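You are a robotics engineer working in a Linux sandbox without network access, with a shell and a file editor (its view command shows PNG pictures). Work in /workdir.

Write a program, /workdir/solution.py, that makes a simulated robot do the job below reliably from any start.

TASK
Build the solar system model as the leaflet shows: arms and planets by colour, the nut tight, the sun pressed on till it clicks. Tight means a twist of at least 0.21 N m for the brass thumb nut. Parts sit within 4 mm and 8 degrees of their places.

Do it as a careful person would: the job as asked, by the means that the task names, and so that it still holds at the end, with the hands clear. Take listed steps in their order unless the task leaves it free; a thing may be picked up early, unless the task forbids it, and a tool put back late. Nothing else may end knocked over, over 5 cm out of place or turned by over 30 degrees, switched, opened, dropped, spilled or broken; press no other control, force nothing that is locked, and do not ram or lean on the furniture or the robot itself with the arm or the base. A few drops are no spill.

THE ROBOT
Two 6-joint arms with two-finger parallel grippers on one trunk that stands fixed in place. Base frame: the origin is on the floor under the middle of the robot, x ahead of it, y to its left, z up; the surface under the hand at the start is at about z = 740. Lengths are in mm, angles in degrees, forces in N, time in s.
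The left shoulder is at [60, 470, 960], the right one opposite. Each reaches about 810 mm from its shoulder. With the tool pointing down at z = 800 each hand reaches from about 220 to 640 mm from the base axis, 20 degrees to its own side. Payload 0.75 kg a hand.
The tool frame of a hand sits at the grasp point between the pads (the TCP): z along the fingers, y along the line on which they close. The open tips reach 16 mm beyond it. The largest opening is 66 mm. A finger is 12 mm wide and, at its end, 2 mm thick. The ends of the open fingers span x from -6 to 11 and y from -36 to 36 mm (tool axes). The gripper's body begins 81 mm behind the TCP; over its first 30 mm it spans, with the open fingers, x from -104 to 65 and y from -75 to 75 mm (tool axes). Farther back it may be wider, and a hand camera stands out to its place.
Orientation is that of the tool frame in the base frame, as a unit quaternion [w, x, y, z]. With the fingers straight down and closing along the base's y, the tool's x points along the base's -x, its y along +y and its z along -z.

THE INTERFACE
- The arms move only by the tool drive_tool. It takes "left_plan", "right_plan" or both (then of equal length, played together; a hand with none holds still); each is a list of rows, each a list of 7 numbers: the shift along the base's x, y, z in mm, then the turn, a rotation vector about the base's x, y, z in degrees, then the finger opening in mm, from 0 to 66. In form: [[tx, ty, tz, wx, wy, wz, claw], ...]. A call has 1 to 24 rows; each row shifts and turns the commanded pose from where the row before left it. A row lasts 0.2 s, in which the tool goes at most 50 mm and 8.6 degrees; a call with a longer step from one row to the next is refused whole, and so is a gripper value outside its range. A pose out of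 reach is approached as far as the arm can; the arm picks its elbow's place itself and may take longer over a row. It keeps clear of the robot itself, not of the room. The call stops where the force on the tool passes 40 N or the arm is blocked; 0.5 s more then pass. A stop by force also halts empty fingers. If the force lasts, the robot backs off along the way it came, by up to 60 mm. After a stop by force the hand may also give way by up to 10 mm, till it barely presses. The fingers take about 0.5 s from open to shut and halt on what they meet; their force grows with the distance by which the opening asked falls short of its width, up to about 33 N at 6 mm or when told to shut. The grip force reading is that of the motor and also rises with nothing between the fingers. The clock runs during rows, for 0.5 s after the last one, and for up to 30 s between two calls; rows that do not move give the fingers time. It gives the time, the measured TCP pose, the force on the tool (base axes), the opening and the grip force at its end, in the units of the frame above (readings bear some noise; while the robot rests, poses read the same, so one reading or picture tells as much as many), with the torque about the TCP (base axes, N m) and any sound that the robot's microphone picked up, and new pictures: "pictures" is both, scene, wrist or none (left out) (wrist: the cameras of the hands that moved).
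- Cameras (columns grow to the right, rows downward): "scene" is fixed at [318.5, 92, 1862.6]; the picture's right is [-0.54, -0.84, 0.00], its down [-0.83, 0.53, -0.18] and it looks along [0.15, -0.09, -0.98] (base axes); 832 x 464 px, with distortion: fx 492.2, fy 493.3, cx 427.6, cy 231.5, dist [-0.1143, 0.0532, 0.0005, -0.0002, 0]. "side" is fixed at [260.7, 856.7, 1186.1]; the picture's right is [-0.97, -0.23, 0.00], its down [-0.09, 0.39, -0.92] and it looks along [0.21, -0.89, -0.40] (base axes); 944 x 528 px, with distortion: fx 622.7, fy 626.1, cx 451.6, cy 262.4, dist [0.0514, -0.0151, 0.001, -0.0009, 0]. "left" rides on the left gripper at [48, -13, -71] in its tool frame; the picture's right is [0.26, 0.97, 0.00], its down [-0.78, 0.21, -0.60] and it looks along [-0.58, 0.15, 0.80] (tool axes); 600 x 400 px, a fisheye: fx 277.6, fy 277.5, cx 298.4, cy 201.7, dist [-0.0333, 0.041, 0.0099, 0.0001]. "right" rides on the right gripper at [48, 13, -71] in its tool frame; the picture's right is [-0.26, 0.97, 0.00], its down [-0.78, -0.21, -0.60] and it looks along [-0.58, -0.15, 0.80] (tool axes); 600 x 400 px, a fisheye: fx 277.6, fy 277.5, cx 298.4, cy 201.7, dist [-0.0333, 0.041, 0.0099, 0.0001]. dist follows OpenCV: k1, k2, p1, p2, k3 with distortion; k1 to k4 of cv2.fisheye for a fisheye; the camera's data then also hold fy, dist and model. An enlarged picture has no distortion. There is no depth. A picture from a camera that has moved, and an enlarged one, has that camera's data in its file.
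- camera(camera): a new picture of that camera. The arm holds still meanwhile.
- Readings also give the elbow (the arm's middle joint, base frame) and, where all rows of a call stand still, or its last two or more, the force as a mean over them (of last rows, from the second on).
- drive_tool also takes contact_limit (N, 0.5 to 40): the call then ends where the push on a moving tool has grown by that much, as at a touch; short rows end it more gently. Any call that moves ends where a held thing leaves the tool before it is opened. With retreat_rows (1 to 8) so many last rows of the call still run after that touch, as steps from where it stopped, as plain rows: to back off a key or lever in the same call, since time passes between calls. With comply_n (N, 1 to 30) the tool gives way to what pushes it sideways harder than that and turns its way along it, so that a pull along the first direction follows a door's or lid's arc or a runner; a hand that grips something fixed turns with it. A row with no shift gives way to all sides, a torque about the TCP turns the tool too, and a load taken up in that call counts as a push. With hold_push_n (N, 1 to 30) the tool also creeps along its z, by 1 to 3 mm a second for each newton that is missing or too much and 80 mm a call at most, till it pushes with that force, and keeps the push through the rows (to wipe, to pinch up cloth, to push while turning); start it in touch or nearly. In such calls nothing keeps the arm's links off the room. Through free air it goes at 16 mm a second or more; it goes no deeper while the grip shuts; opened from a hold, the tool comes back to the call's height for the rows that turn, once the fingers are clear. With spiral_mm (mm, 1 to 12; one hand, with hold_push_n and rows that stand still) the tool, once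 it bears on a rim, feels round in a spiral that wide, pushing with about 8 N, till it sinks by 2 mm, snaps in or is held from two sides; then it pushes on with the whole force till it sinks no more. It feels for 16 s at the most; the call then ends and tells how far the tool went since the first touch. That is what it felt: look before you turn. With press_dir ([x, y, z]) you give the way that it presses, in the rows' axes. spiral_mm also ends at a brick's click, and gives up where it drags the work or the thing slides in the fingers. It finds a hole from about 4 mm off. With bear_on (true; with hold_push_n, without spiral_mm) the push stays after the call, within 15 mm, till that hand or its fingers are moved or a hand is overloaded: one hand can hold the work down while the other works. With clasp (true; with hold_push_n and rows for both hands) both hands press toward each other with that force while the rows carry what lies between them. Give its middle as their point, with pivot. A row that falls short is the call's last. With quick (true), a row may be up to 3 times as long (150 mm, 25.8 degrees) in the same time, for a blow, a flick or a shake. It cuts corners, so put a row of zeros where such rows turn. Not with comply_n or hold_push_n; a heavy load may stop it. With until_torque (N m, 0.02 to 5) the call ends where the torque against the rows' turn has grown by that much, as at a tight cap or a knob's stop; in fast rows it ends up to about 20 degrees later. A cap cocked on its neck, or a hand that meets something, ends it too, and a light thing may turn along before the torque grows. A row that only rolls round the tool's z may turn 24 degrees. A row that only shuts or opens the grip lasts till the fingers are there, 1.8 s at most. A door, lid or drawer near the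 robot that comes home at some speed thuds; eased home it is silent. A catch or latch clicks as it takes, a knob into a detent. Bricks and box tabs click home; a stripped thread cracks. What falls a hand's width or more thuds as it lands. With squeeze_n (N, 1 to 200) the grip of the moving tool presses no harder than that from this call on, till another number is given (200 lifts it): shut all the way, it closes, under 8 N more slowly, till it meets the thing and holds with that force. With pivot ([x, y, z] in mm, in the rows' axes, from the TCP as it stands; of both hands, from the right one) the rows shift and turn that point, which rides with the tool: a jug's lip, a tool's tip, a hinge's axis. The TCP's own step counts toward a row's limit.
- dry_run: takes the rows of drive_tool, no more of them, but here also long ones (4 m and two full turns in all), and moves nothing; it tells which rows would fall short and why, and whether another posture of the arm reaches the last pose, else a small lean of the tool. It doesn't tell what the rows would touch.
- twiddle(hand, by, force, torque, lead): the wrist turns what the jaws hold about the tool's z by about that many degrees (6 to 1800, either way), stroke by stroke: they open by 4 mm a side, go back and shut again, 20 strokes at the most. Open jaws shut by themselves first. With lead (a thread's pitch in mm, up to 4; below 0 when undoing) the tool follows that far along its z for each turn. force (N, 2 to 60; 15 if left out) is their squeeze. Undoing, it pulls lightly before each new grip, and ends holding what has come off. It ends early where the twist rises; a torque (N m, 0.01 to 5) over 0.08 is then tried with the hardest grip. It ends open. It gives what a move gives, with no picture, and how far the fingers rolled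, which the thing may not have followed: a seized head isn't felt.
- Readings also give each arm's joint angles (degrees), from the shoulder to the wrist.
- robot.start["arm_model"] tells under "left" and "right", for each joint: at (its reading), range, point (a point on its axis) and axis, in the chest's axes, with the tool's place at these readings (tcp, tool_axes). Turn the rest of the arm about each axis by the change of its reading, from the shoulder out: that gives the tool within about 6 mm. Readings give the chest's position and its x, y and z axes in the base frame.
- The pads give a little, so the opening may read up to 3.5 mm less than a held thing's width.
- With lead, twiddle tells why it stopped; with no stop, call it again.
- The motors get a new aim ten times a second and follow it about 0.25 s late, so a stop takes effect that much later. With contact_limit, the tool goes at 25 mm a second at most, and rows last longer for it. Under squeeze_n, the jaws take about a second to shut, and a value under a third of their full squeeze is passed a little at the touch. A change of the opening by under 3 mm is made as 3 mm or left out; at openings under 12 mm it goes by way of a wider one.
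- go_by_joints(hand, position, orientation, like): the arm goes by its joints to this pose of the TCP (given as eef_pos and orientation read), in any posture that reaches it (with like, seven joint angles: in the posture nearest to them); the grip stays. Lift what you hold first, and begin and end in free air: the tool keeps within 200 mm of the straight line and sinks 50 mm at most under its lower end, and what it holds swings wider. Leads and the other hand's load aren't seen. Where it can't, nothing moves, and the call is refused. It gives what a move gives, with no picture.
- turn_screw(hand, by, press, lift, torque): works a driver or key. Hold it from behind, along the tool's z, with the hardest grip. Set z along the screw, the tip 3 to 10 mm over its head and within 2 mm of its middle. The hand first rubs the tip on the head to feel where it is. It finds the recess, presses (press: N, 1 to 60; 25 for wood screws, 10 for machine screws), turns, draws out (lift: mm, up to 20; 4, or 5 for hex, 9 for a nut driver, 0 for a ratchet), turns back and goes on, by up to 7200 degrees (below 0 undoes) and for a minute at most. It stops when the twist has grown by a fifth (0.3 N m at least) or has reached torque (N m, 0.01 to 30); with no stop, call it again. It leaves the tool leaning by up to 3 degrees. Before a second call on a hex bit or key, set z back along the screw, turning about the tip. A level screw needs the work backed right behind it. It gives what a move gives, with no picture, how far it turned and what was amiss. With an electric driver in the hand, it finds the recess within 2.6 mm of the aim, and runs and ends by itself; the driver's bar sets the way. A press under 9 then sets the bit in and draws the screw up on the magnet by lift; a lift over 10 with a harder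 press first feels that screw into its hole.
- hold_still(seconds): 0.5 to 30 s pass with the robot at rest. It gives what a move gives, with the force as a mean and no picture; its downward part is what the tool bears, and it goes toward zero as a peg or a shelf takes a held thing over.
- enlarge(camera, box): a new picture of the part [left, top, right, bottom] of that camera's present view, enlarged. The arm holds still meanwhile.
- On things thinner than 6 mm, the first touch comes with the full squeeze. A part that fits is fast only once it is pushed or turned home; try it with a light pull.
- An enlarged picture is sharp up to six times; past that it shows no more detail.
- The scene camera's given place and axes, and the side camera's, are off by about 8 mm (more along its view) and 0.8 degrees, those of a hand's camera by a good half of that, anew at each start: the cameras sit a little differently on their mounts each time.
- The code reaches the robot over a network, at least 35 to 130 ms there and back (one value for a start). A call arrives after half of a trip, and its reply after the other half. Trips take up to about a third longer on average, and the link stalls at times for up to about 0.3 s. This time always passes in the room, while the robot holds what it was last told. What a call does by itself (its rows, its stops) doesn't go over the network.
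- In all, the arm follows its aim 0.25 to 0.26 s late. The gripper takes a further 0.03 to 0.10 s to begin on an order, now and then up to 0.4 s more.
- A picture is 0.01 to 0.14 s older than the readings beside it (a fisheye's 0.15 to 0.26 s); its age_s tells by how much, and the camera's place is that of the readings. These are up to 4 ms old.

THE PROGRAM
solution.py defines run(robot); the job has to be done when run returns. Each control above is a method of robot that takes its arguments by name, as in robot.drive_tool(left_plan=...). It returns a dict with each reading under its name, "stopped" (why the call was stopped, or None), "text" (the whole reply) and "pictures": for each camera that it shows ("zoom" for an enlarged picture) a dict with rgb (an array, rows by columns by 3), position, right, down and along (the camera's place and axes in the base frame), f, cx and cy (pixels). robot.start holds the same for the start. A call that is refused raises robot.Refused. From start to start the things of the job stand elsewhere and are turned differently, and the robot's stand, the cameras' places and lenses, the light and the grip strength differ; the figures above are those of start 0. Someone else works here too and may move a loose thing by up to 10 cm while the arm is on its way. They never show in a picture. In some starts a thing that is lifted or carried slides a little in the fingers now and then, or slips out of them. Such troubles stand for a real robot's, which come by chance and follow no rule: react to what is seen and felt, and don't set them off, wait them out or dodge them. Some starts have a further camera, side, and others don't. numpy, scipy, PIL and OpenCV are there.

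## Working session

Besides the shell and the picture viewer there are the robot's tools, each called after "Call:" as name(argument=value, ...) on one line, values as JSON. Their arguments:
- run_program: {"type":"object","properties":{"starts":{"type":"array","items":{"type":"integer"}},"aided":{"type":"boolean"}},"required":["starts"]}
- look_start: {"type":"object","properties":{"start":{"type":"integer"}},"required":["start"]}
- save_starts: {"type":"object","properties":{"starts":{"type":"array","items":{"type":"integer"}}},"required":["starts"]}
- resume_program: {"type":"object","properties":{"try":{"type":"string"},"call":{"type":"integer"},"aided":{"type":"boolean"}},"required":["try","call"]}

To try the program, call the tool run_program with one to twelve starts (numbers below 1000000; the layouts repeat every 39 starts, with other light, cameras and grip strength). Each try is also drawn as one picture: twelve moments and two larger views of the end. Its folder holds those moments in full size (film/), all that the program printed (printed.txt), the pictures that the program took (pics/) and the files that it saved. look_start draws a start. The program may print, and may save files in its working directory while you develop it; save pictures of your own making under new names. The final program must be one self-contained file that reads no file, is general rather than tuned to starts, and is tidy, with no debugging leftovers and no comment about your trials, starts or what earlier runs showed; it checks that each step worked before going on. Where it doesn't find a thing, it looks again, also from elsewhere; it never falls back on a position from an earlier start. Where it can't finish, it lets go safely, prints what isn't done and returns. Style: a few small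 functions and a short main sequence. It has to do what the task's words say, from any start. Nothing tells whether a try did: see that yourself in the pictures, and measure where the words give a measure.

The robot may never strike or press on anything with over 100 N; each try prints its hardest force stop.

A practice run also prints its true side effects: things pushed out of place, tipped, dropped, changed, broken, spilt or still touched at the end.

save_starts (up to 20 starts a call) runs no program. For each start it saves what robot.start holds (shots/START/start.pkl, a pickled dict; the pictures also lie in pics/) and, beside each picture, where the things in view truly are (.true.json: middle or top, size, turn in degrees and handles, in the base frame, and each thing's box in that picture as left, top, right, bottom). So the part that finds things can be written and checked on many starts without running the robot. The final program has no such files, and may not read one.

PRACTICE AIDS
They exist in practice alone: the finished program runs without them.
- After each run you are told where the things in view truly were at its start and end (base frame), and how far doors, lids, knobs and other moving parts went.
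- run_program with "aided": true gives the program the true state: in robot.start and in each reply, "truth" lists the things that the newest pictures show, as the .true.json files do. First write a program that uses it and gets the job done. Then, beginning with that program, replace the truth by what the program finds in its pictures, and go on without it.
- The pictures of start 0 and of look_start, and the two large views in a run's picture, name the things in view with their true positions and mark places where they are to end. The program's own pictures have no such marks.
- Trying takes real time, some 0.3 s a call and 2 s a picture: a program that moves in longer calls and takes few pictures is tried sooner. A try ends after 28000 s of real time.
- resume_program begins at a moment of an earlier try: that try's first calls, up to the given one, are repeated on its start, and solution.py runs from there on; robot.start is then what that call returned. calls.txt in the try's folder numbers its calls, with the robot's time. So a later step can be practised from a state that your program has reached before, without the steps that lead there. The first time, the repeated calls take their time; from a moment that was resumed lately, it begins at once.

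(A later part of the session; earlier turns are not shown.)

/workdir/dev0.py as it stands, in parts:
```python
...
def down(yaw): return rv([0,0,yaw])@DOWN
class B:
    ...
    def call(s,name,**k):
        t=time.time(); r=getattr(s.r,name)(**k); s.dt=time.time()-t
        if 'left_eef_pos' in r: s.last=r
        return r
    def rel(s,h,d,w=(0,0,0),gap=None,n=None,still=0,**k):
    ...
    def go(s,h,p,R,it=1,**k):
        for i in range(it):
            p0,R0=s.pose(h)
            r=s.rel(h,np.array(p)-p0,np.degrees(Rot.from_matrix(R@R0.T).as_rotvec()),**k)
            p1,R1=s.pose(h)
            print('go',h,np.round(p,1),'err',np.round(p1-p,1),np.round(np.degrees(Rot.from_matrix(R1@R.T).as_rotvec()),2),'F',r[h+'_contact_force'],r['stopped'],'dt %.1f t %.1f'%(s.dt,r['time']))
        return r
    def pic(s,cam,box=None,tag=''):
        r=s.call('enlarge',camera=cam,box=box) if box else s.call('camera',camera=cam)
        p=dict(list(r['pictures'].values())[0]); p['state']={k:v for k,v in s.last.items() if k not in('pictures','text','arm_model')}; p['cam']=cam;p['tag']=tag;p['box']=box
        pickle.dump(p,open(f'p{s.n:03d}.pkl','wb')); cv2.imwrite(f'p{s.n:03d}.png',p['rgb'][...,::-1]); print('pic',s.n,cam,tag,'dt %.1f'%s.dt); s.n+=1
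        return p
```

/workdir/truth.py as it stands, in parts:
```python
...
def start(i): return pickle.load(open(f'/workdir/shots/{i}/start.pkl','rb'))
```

```bash
cd /workdir; d=$(ls -d runs/* | tail -1); echo $d; cat $d/printed.txt; ls $d
```

```text
runs/004_start0
/workdir/runs/004_start0 True 2
time: 0.8
left_eef_pos: [331.5, 122.0, 1029.0]
left_orientation: [-0.004, 0.002, 1.0, 0.007]
left_contact_force: [-1.6, 2.4, -2.0]
left_mean force: [-1.81, 2.02, -1.32]
left_ft_torque: [-0.09, -0.22, 0.01]
left_finger_gap: 66.0
left_gripper_force: 0.0
left_joint angles: [52.0, 17.0, 0.0, 73.2, 0.0, 90.8, 51.8]
left_elbow: [149.0, 355.9, 1229.8]
right_eef_pos: [313.0, -163.8, 1090.2]
right_orientation: [-0.003, -0.002, 1.0, -0.006]
right_contact_force: [-2.0, -2.8, -3.1]
right_mean force: [-1.86, -2.51, -2.25]
right_ft_torque: [0.13, -0.21, 0.0]
right_finger_gap: 66.0
right_gripper_force: 0.0
right_joint angles: [50.5, 8.4, 0.0, 73.6, -0.1, 98.8, 50.2]
right_elbow: [126.1, -390.9, 1248.2]
left joints allow a turn about the tool's z of: [220.0, -120.0]
chest position: [-0.1, 0.1, 959.9]
chest axes: [[1.0, 0.0, 0.0], [0.0, 1.0, 0.0], [0.0, 0.0, 1.0]]
{'stopped': None, 'time': 0.8, 'left_eef_pos': [331.5, 122.0, 1029.0], 'left_orientation': [-0.004, 0.002, 1.0, 0.007], 'left_contact_force': [-1.6, 2.4, -2.0], 'left_mean force': [-1.81, 2.02, -1.32], 'left_ft_torque': [-0.09, -0.22, 0.01], 'left_finger_gap': 66.0, 'left_gripper_force': 0.0, 'left_joint angles': [52.0, 17.0, 0.0, 73.2, 0.0, 90.8, 51.8], 'left_elbow': [149.0, 355.9, 1229.8], 'right_eef_pos': [313.0, -163.8, 1090.2], 'right_orientation': [-0.003, -0.002, 1.0, -0.006], 'right_contact_force': [-2.0, -2.8, -3.1], 'right_mean force': [-1.86, -2.51, -2.25], 'right_ft_torque': [0.13, -0.21, 0.0], 'right_finger_gap': 66.0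, 'right_gripper_force': 0.0, 'right_joint angles': [50.5, 8.4, 0.0, 73.6, -0.1, 98.8, 50.2], 'right_elbow': [126.1, -390.9, 1248.2], "left joints allow a turn about the tool's z of": [220.0, -120.0], 'chest position': [-0.1, 0.1, 959.9], 'chest axes': [[1.0, 0.0, 0.0], [0.0, 1.0, 0.0], [0.0, 0.0, 1.0]], 'pictures': {}}
go left [380   0 900] err [-2.4  3.9 -0.9] [ 0.23  0.11 -0.11] F [-9.5, 16.5, -3.4] None dt 0.8 t 2.4
go left [380   0 900] err [ 1.  -1.  -0.3] [-0.23 -0.23  0.  ] F [-10.9, 17.6, -2.9] None dt 0.4 t 3.2
go left [380   0 900] err [ 1.  -0.9 -0.3] [-0.23 -0.23  0.  ] F [3.0, -5.4, 3.7] None dt 0.4 t 4.0
[0, 0, 0] [-0.1  0.  -0.1] [4.1, -6.0, 2.9] 0.42
[1, 0, 0] [ 0.   0.  -0.1] [-3.3, 6.4, 1.2] 0.42
[1, 0, 0] [ 0.4 -0.3  1.1] [-11.4, 16.9, -2.5] 0.69
[1, 0, 0] [ 0.4 -0.5  0.5] [-11.1, 17.7, -2.1] 0.41
[-1, 0, 0] [ 0.   0.  -0.4] [-11.0, 15.8, -1.0] 0.42
[-1, 0, 0] [0.  0.  0.3] [1.7, -3.5, 3.9] 0.42
[-1, 0, 0] [-0.2  0.4 -0.7] [5.2, -6.3, 3.1] 0.43
[0, 1, 0] [-0.9  1.  -2.9] [-3.0, 4.0, -0.9] 0.43
[0, 1, 0] [-0.5  0.5 -0.3] [6.5, -11.0, 2.9] 0.43
[0, 1, 0] [-0.5  0.9 -2. ] [8.3, -12.8, 2.0] 0.69
[0, -1, 0] [ 0.1 -0.2  0.3] [-7.4, 9.1, -3.8] 0.42
[0, -1, 0] [ 0.8 -0.9  2.1] [-8.5, 13.0, -2.6] 0.42
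[0, -1, 0] [ 0.5 -0.8  2.4] [-10.9, 15.8, -2.0] 0.43
[0, 0, 1] [ 0.  -0.1  1.5] [-4.0, 7.4, -0.6] 0.42
[0, 0, 1] [-0.1  0.1 -0.1] [-7.3, 11.6, -1.8] 0.43
[0, 0, 1] [-0.3  0.3  0.1] [-6.4, 10.8, -2.2] 0.42
[0, 0, -1] [0.1 0.  0. ] [-7.5, 9.6, -2.1] 0.66
[0, 0, -1] [ 0.  -0.2  0.2] [-11.4, 14.3, -2.8] 0.41
[0, 0, -1] [ 0.  -0.1  0. ] [-7.2, 10.8, -0.4] 0.42
pic 0 left  dt 1.0
pic 1 left  dt 0.8
go left [420   0 880] err [-24.8   0.3  18.5] [ -0.28 -18.12   0.89] F [-4.0, 6.2, 1.5] None dt 0.6 t 20.7
go left [420   0 880] err [-27.6   0.2   9.8] [  0.19 -17.2    0.31] F [1.5, -1.9, -0.4] None dt 0.4 t 21.5
pic 2 left  dt 0.8
pic 3 left  dt 0.7
pic 4 left  dt 0.9
pic 5 left  dt 0.8
pic 6 left  dt 0.7
pic 7 left  dt 0.7
pic 8 side  dt 0.9
pic 9 scene  dt 0.7
calls.txt
film
film.png
p000.pkl
p000.png
p001.pkl
p001.png
p002.pkl
p002.png
p003.pkl
p003.png
p004.pkl
p004.png
p005.pkl
p005.png
p006.pkl
p006.png
p007.pkl
p007.png
p008.pkl
p008.png
p009.pkl
p009.png
pics
printed.txt
solution.py
```

```bash
cd /workdir && cat > mont.py <<'EOF'
import sys,cv2,numpy as np
def mont(files,out,cols=3,w=600):
    ims=[]
    for f in files:
        i=cv2.imread(f) if isinstance(f,str) else f
        i=cv2.resize(i,(w,int(i.shape[0]*w/i.shape[1])),interpolation=cv2.INTER_AREA)
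        if isinstance(f,str): cv2.putText(i,f.split('/')[-1][:-4],(3,14),0,.5,(0,255,0),1)
        ims.append(i)
    rows=[]
    for k in range(0,len(ims),cols):
        r=ims[k:k+cols]; h=max(i.shape[0] for i in r)
        r=[cv2.copyMakeBorder(i,0,h-i.shape[0],0,0,0) for i in r]
        r=np.hstack(r); rows.append(cv2.copyMakeBorder(r,0,0,0,cols*w-r.shape[1],0))
    cv2.imwrite(out,np.vstack(rows))
if __name__=='__main__':
    mont(sys.argv[3:],'/workdir/tmp/m.png',int(sys.argv[1]),int(sys.argv[2]))
EOF
cd runs/004_start0; python3 ../../mont.py 3 600 p000.png p004.png p006.png p001.png p005.png p007.png p008.png p009.png
```

```text
(no output)
```

View /workdir/tmp/m.png

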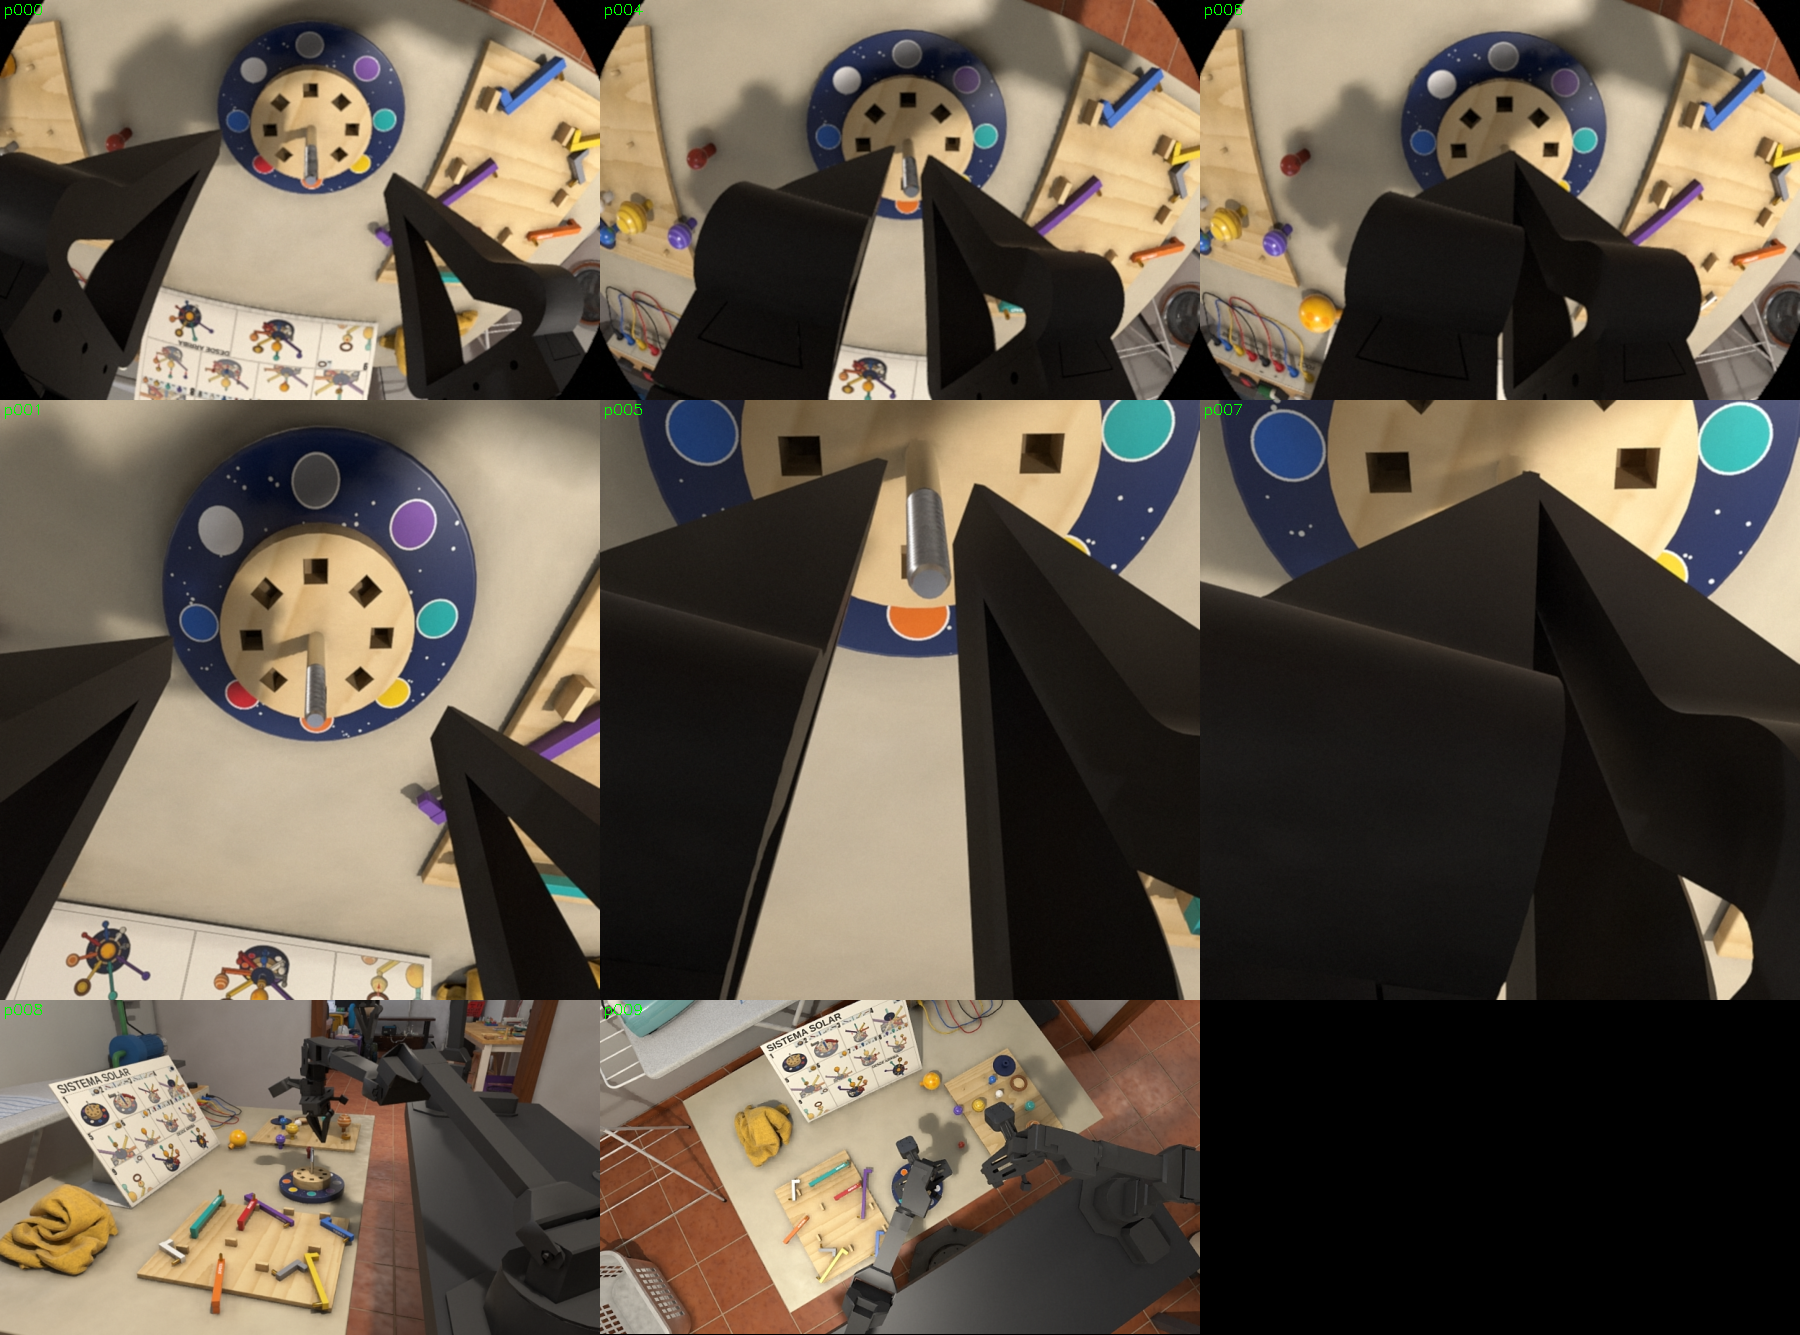

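```bash
cd /workdir && cat dev0.py > solution.py; cat >> solution.py <<'EOF'
def run(robot):
    b=B(robot)
    b.go('right',[330,-330,1050],down(0))
    b.go('left',[400,0,900],down(0),it=2,gap=30)
    b.go('left',[408,-4,840],down(0),it=2)
    b.pic('left'); b.pic('side',[400,150,600,330])
    r=b.call('hold_still',seconds=1); print(r['text'])
    r=b.rel('left',[0,0,0],gap=0,still=2); print(r['text'])
    b.pic('left'); b.pic('side',[400,150,600,330])
    r=b.rel('left',[0,0,30],n=4); print(r['text'])
    r=b.call('hold_still',seconds=1); print(r['text'])
    b.pic('left'); b.pic('side',[400,150,600,330])
    r=b.rel('left',[0,-0,0],[0,0,90]); print(r['text'])
    r=b.rel('left',[70,60,0],n=6); print(r['text'])
    b.pic('left'); b.pic('side')
    r=b.rel('left',[0,0,-30],n=8); print(r['text'])
    r=b.rel('left',[0,0,0],gap=30,still=2)
    r=b.rel('left',[0,0,100])
    b.pic('side')
EOF
```

```text
(no output)
```

Call:
run_program(starts=[0])

```text
start 0: the program ran to its end; ended at 23 s after 23 calls; force stops 0; side effects: none; picture: runs/005_start0/film.png
truly, at the start (base frame, mm): solar system base middle [408.0, -4.0, 794.0], turned -12.0 degrees; mercury arm middle [385.0, 331.0, 757.0], turned 60.0 degrees; venus arm middle [600.0, 331.0, 757.0], turned 154.0 degrees; earth arm middle [323.0, 190.0, 757.0], turned 147.0 degrees; mars arm middle [507.0, 186.0, 771.0], turned -91.0 degrees; jupiter arm middle [489.0, 384.0, 758.0], turned -72.0 degrees; saturn arm middle [338.0, 341.0, 757.0], turned 114.0 degrees; uranus arm middle [584.0, 209.0, 771.0], turned -91.0 degrees; neptune arm middle [475.0, 147.0, 757.0], turned 147.0 degrees; mercury ball middle [470.0, -395.0, 767.0], turned 96.0 degrees; venus ball middle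 [526.0, -388.0, 770.0], turned -40.0 degrees; earth ball middle [578.0, -396.0, 771.0], turned 106.0 degrees; mars ball middle [449.0, -193.0, 758.0], turned 93.0 degrees; jupiter ball middle [375.0, -414.0, 781.0], turned 78.0 degrees; saturn ball middle [526.0, -305.0, 777.0], turned 160.0 degrees; uranus ball middle [440.0, -449.0, 774.0], turned -6.0 degrees
truly, at the end (base frame, mm): solar system base middle [473.0, 50.0, 794.0], turned 78.0 degrees; mercury arm middle [385.0, 331.0, 757.0], turned 60.0 degrees; venus arm middle [600.0, 331.0, 757.0], turned 154.0 degrees; earth arm middle [323.0, 191.0, 757.0], turned 147.0 degrees; mars arm middle [507.0, 187.0, 771.0], turned -91.0 degrees; jupiter arm middle [489.0, 384.0, 758.0], turned -72.0 degrees; saturn arm middle [338.0, 341.0, 757.0], turned 114.0 degrees; uranus arm middle [584.0, 209.0, 771.0], turned -91.0 degrees; neptune arm middle [476.0, 145.0, 757.0], turned 159.0 degrees; mercury ball middle [470.0, -395.0, 767.0], turned 96.0 degrees; venus ball middle [526.0, -388.0, 770.0], turned -40.0 degrees; earth ball middle [578.0, -396.0, 771.0], turned 106.0 degrees; mars ball middle [449.0, -193.0, 758.0], turned 93.0 degrees; jupiter ball middle [375.0, -414.0, 781.0], turned 78.0 degrees; saturn ball middle [526.0, -305.0, 777.0], turned 160.0 degrees; uranus ball middle [440.0, -449.0, 774.0], turned -6.0 degrees
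0, 1.0, 0.0], [0.0002, 0.0, 1.0]]
pic 4 left  dt 0.7
pic 5 side  dt 0.8
time: 15.7
left_eef_pos: [406.7, 1.5, 829.1]
left_orientation: [0.006, -0.701, 0.712, 0.026]
left_contact_force: [-15.7, 21.3, -12.4]
left_ft_torque: [-0.13, -0.09, 0.0]
left_finger_gap: 7.6
left_gripper_force: 32.7
left_joint angles: [53.5, 62.7, 0.0, 30.4, -0.2, 90.0, 142.6]
left_elbow: [235.1, 233.8, 1045.0]
right_eef_pos: [329.1, -330.1, 1050.6]
right_orientation: [-0.006, 0.001, 1.0, 0.001]
right_contact_force: [4.7, 2.2, 0.9]
right_ft_torque: [-0.12, 0.04, -0.03]
right_finger_gap: 66.0
right_gripper_force: 0.0
right_joint angles: [27.2, -10.2, 0.0, 103.1, 0.4, 87.6, 27.3]
right_elbow: [64.9, -466.9, 1266.1]
left joints allow a turn about the tool's z of: [310.0, -30.0]
chest position: [-0.0, 0.1, 959.9]
chest axes: [[1.0, 0.0, -0.0002], [0.0, 1.0, 0.0], [0.0002, 0.0, 1.0]]
time: 17.5
left_eef_pos: [473.2, 61.0, 821.2]
left_orientation: [0.0, -0.703, 0.71, 0.034]
left_contact_force: [-8.6, 8.1, -15.2]
left_ft_torque: [-0.18, -0.09, -0.01]
left_finger_gap: 7.6
left_gripper_force: 33.4
left_joint angles: [44.8, 63.6, 0.0, 30.2, -0.1, 90.1, 134.2]
left_elbow: [269.8, 262.0, 1040.1]
right_eef_pos: [329.0, -330.1, 1050.7]
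right_orientation: [-0.006, 0.001, 1.0, 0.001]
right_contact_force: [4.7, 2.4, 1.5]
right_ft_torque: [-0.12, 0.11, -0.02]
right_finger_gap: 66.0
right_gripper_force: 0.1
right_joint angles: [27.2, -10.2, 0.0, 103.1, 0.4, 87.6, 27.3]
right_elbow: [65.0, -468.1, 1266.0]
left joints allow a turn about the tool's z of: [310.0, -40.0]
chest position: [0.1, 0.1, 959.9]
chest axes: [[1.0, 0.0, -0.0002], [0.0, 1.0, 0.0], [0.0002, 0.0, 1.0]]
pic 6 left  dt 1.0
pic 7 side  dt 0.9
time: 19.9
left_eef_pos: [475.2, 59.1, 816.3]
left_orientation: [0.001, -0.702, 0.712, 0.018]
left_contact_force: [6.9, -6.8, 11.8]
left_ft_torque: [0.34, 0.52, -0.02]
left_finger_gap: 8.0
left_gripper_force: 32.5
left_joint angles: [44.7, 62.2, 0.0, 33.8, -0.1, 86.1, 133.9]
left_elbow: [267.9, 264.0, 1047.1]
right_eef_pos: [328.9, -330.1, 1050.7]
right_orientation: [-0.005, 0.002, 1.0, 0.001]
right_contact_force: [4.2, 2.7, 0.7]
right_ft_torque: [-0.11, 0.07, 0.02]
right_finger_gap: 66.0
right_gripper_force: 0.0
right_joint angles: [27.2, -10.2, 0.0, 103.2, 0.4, 87.6, 27.3]
right_elbow: [65.0, -468.1, 1266.0]
left joints allow a turn about the tool's z of: [310.0, -40.0]
chest position: [-0.5, 0.3, 959.9]
chest axes: [[1.0, 0.0, 0.0004], [0.0, 1.0, -0.0002], [-0.0004, 0.0002, 1.0]]
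pic 8 side  dt 1.1
```

```bash
cd /workdir && d=$(ls -d runs/* | tail -1); grep -v -E '^right|^chest|elbow' $d/printed.txt; cd $d; python3 ../../mont.py 3 560 p00*.png
```

```text
go right [ 330 -330 1050] err [0.4 0.6 1.6] [ 0.    0.57 -0.11] F [9.0, 4.2, 4.9] None dt 0.9 t 1.6
go left [400   0 900] err [-1.8  3.8 -1.2] [0. 0. 0.] F [-11.3, 16.6, -2.8] None dt 0.9 t 3.2
go left [400   0 900] err [ 1.1 -0.  -0.2] [-0.11 -0.11  0.  ] F [-12.8, 17.6, -1.9] None dt 0.5 t 4.0
go left [408  -4 840] err [-2.7 -2.9 24.6] [-0.57 -0.57  0.69] F [-9.3, 14.5, 23.8] None dt 0.6 t 5.0
go left [408  -4 840] err [  1.6  -0.5 -21.4] [ 0.11  0.23 -0.69] F [0.7, -2.1, 3.9] None dt 0.9 t 5.8
pic 0 left  dt 0.7
pic 1 side  dt 0.8
time: 7.7
left_eef_pos: [409.7, -4.7, 817.9]
left_orientation: [-0.002, 0.006, 1.0, 0.001]
left_contact_force: [0.0, -0.7, 3.9]
left_mean force: [0.62, -1.41, 3.84]
left_ft_torque: [0.23, 0.06, -0.01]
left_finger_gap: 30.0
left_gripper_force: 0.0
left_joint angles: [53.6, 61.5, 0.0, 34.8, 0.2, 83.9, 52.8]
time: 9.1
left_eef_pos: [414.5, 1.9, 816.7]
left_orientation: [-0.004, -0.001, 1.0, 0.007]
left_contact_force: [-6.1, 10.7, 5.1]
left_mean force: [-5.59, 9.37, 4.96]
left_ft_torque: [0.03, 0.16, 0.04]
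left_finger_gap: 7.6
left_gripper_force: 32.9
left_joint angles: [52.9, 61.7, 0.0, 34.8, -0.1, 84.6, 52.9]
left joints allow a turn about the tool's z of: [220.0, -120.0]
pic 2 left  dt 0.7
pic 3 side  dt 0.8
time: 10.8
left_eef_pos: [404.9, 3.9, 822.4]
left_orientation: [-0.018, 0.004, 1.0, 0.025]
left_contact_force: [-11.3, 15.6, -13.9]
left_ft_torque: [-0.12, -0.16, 0.01]
left_finger_gap: 7.6
left_gripper_force: 33.4
left_joint angles: [53.5, 62.4, 0.0, 32.3, 0.0, 88.9, 52.9]
left joints allow a turn about the tool's z of: [220.0, -120.0]
time: 12.4
left_eef_pos: [405.0, 3.8, 822.6]
left_orientation: [-0.018, 0.005, 0.999, 0.025]
left_contact_force: [-9.8, 14.0, -13.0]
left_mean force: [-10.92, 14.68, -13.72]
left_ft_torque: [-0.17, -0.14, 0.01]
left_finger_gap: 7.6
left_gripper_force: 32.5
left_joint angles: [53.5, 62.4, 0.0, 32.2, 0.0, 88.9, 52.9]
pic 4 left  dt 0.7
pic 5 side  dt 0.8
time: 15.7
left_eef_pos: [406.7, 1.5, 829.1]
left_orientation: [0.006, -0.701, 0.712, 0.026]
left_contact_force: [-15.7, 21.3, -12.4]
left_ft_torque: [-0.13, -0.09, 0.0]
left_finger_gap: 7.6
left_gripper_force: 32.7
left_joint angles: [53.5, 62.7, 0.0, 30.4, -0.2, 90.0, 142.6]
left joints allow a turn about the tool's z of: [310.0, -30.0]
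time: 17.5
left_eef_pos: [473.2, 61.0, 821.2]
left_orientation: [0.0, -0.703, 0.71, 0.034]
left_contact_force: [-8.6, 8.1, -15.2]
left_ft_torque: [-0.18, -0.09, -0.01]
left_finger_gap: 7.6
left_gripper_force: 33.4
left_joint angles: [44.8, 63.6, 0.0, 30.2, -0.1, 90.1, 134.2]
left joints allow a turn about the tool's z of: [310.0, -40.0]
pic 6 left  dt 1.0
pic 7 side  dt 0.9
time: 19.9
left_eef_pos: [475.2, 59.1, 816.3]
left_orientation: [0.001, -0.702, 0.712, 0.018]
left_contact_force: [6.9, -6.8, 11.8]
left_ft_torque: [0.34, 0.52, -0.02]
left_finger_gap: 8.0
left_gripper_force: 32.5
left_joint angles: [44.7, 62.2, 0.0, 33.8, -0.1, 86.1, 133.9]
left joints allow a turn about the tool's z of: [310.0, -40.0]
pic 8 side  dt 1.1
```

View /workdir/tmp/m.png

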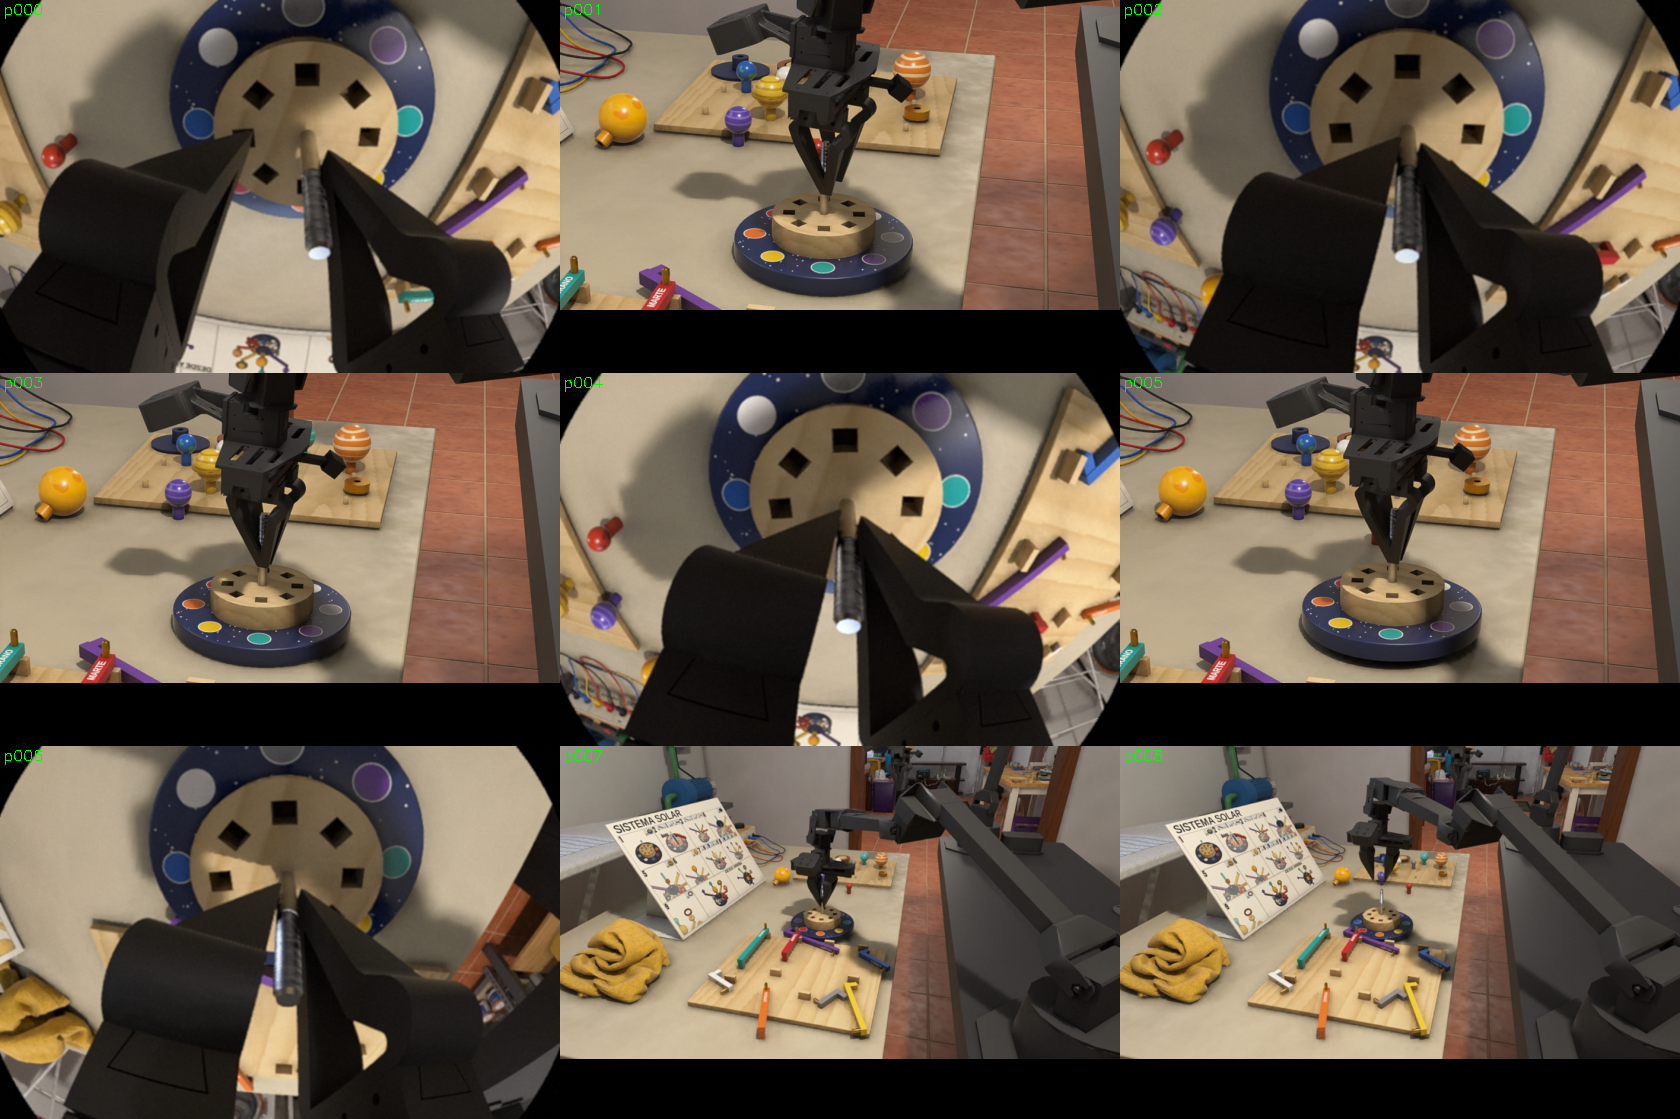

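```bash
mkdir -p /workdir/src && cd /workdir && cat > src/a_math.py <<'EOF'
import numpy as np
import cv2
from scipy.spatial.transform import Rotation

# ---------------------------------------------------------------- geometry
X, Y, Z = np.eye(3)


def unit(v):
    v = np.asarray(v, float)
    return v / np.maximum(np.linalg.norm(v, axis=-1, keepdims=True), 1e-9)


def norm(v):
    return float(np.linalg.norm(v))


def rot(v):
    """Rotation matrix of a rotation vector in degrees."""
    return cv2.Rodrigues(np.radians(np.asarray(v, float)))[0]


def rotvec(R):
    return Rotation.from_matrix(R[:3, :3]).as_rotvec(degrees=True)


def pose(p=(0, 0, 0), R=np.eye(3)):
    T = np.eye(4)
    T[:3, :3], T[:3, 3] = R, p
    return T


def turn(v):
    return pose(R=rot(v))


def inv(T):
    return pose(-T[:3, :3].T @ T[:3, 3], T[:3, :3].T)


def at(T, points):
    return np.asarray(points, float) @ T[:3, :3].T + T[:3, 3]


def axes(z, x):
    """Right-handed frame with this z axis and its x axis as near to x as can be."""
    z = unit(z)
    y = unit(np.cross(z, x))
    return np.column_stack([np.cross(y, z), y, z])


def heading(degrees):
    return np.array([np.cos(np.radians(degrees)), np.sin(np.radians(degrees)), 0.])


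def bearing(v):
    return float(np.degrees(np.arctan2(v[1], v[0])))


def angle(a, b):
    return float(np.degrees(np.arccos(np.clip(unit(a) @ unit(b), -1, 1))))


def wrap(degrees):
    return (degrees + 180.) % 360. - 180.


def nudge(T, d):
    """T shifted by d[:3] and turned about its own origin by d[3:], both in the outer frame's axes."""
    return pose(T[:3, 3] + d[:3], rot(d[3:6]) @ T[:3, :3])


def gap_between(A, B):
    """The nudge that takes pose A to pose B."""
    return np.r_[B[:3, 3] - A[:3, 3], rotvec(B[:3, :3] @ A[:3, :3].T)]


# ---------------------------------------------------------------- kinematics
SIDE = {'left': -1, 'right': 1}
UPPER, FORE, HAND, ELBOW_SET = 305.9, 300., 199.6, 11.31
Q_LOW = np.array([-170, -100, 24, -168, -100, -172.])
Q_HIGH = np.array([170, 68, 160, 168, 122, 172.])


def shoulder(hand):
    return np.array([60., -470. * SIDE[hand], 960.])


def forward(hand, q):
    s = SIDE[hand]
    R = rot(s * q[0] * Z)
    p = shoulder(hand) + UPPER * (R @ rot((q[1] + ELBOW_SET) * Y))[:, 2]
    R = R @ rot((q[1] + q[2]) * Y)
    p = p + FORE * R[:, 2]
    R = R @ rot(s * q[3] * Z) @ rot(q[4] * Y) @ rot(s * q[5] * Z)
    return pose(p + HAND * R[:, 2], R)


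def inverse(hand, T):
    """Joint angles for a tool pose (elbow up, wrist not flipped), or None where it is out of reach."""
    s = SIDE[hand]
    w = T[:3, 3] - HAND * T[:3, 2] - shoulder(hand)
    c = (w @ w - UPPER ** 2 - FORE ** 2) / (2 * UPPER * FORE)
    if abs(c) >= 1:
        return None
    bend = np.arccos(c)
    lift = np.arctan2(np.hypot(w[0], w[1]), w[2]) - np.arctan2(FORE * np.sin(bend), UPPER + FORE * c)
    M = (rot(bearing(w) * Z) @ rot(np.degrees(lift + bend) * Y)).T @ T[:3, :3]
    q = np.array([s * bearing(w), np.degrees(lift) - ELBOW_SET, np.degrees(bend) + ELBOW_SET,
                  s * bearing(M[:, 2]), angle(M[:, 2], Z), s * bearing([-M[2, 0], M[2, 1]])])
    return q if (q >= Q_LOW).all() and (q <= Q_HIGH).all() else None
EOF
cat > dev1.py <<'EOF'
import pickle, time, os
class B:
    def __init__(s,robot):
        s.r=robot; s.last=robot.start; s.gap={h:robot.start[h+'_finger_gap'] for h in SIDE}; s.n=0
    def q(s,h): return np.delete(s.last[h+'_joint angles'],2)
    def pose(s,h):
        q=s.last[h+'_orientation']; return pose(s.last[h+'_eef_pos'],Rotation.from_quat([*q[1:],q[0]]).as_matrix())
    def call(s,name,**k):
        t=time.time(); r=getattr(s.r,name)(**k); s.dt=time.time()-t
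        if 'left_eef_pos' in r: s.last=r
        return r
    def rows(s,h,rows,**k):
        rows=[[float(x) for x in r]+[float(s.gap[h])] for r in rows]
        for i in range(0,len(rows),24):
            r=s.call('drive_tool',**{h+'_plan':rows[i:i+24]},**k)
        return r
    def rel(s,h,d,w=(0,0,0),gap=None,n=None,still=0,**k):
        d=np.r_[d,w].astype(float)
        if gap is not None: s.gap[h]=gap
        n=n or max(1,int(np.ceil(max(norm(d[:3])/40,norm(d[3:])/8))))
        return s.rows(h,[d/n]*n+[np.zeros(6)]*still,**k)
    def go(s,h,T,it=1,gap=None,still=0,**k):
        if gap is not None: s.gap[h]=gap
        q1=inverse(h,T)
        if q1 is None: print('unreachable',h,T[:3,3]); return None
        for i in range(it):
            T0=s.pose(h); q0=s.q(h)
            if norm(gap_between(T0,T)[3:])<20 and abs(q1[5]-q0[5])<90:
                d=gap_between(T0,T); r=s.rel(h,d[:3],d[3:],still=still,**k)
            else:
                n=int(max(norm(T[:3,3]-T0[:3,3])/40,np.abs(q1-q0).max()/8))+1
                while True:
                    P=[T0]+[pose(T0[:3,3]+(T[:3,3]-T0[:3,3])*t,forward(h,q0+(q1-q0)*t)[:3,:3]) for t in np.arange(1,n+1)/n]
                    rows=[gap_between(a,b) for a,b in zip(P,P[1:])]
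                    if max(norm(r[3:]) for r in rows)<8.4: break
                    n+=1
                r=s.rows(h,rows+[np.zeros(6)]*still,**k)
            print('go',h,np.round(T[:3,3],1),'err',np.round(gap_between(T,s.pose(h)),1),'F',r[h+'_contact_force'],r['stopped'])
        return r
    def pic(s,cam,box=None,tag=''):
        r=s.call('enlarge',camera=cam,box=[int(x) for x in box]) if box is not None else s.call('camera',camera=cam)
        p=dict(list(r['pictures'].values())[0]); p['state']={k:v for k,v in s.last.items() if k not in('pictures','text','arm_model')}; p['cam']=cam;p['tag']=tag;p['box']=box
        pickle.dump(p,open(f'p{s.n:03d}.pkl','wb')); cv2.imwrite(f'p{s.n:03d}.jpg',p['rgb'][...,::-1]); s.n+=1
        return p
DOWN=rot([0,180,0])
def look_pose(h,target,dist,yaw,tilt=(0,0,0),px=(0,-0.36)):
    R=rot(tilt)@rot(yaw*Z)@DOWN
    s=SIDE[h]; c=np.array([48,13*s,-71.]); right=np.array([-.26*s,.97,0]); dn=np.array([-.78,-.21*s,-.6]); al=np.array([-.58,-.15*s,.8])
    d=unit(al+px[0]*right+px[1]*dn)
    return pose(np.array(target)-R@(c+dist*d),R)
EOF
cat src/a_math.py dev1.py > solution.py; cat >> solution.py <<'EOF'
def run(robot):
    b=B(robot)
    tr={t['name']:t for t in robot.start['truth']}
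    pickle.dump(tr,open('truth.pkl','wb'))
    for h in SIDE:
        print(h,np.round(gap_between(forward(h,b.q(h)),b.pose(h)),1), inverse(h,b.pose(h)),b.q(h))
    park={h:pose([230,-480*SIDE[h],1060],rot([0,0,-20*SIDE[h]])@DOWN) for h in SIDE}
    for h in SIDE: b.go(h,park[h])
    b.pic('scene',tag='park'); 
    c=np.array([*tr['solar system base']['centre'][:2],770.])
    rng=np.random.default_rng(1)
    for h in SIDE:
        b.go(h,pose([330,-130*SIDE[h],1000],DOWN))
        k=0
        for yaw in np.linspace(-160,160,26):
            for t in range(200):
                tilt=np.r_[rng.uniform(-35,35,2),0]
                T=look_pose(h,c,rng.uniform(210,330),yaw+55*SIDE[h],tilt)
                if T[2,3]>900 and T[0,3]>270 and inverse(h,T) is not None: break
            else: continue
            b.go(h,T)
            b.pic(h,[170,0,430,240],'base')
        b.go(h,pose([330,-130*SIDE[h],1000],DOWN))
        b.go(h,park[h])
EOF
```

```text
(no output)
```

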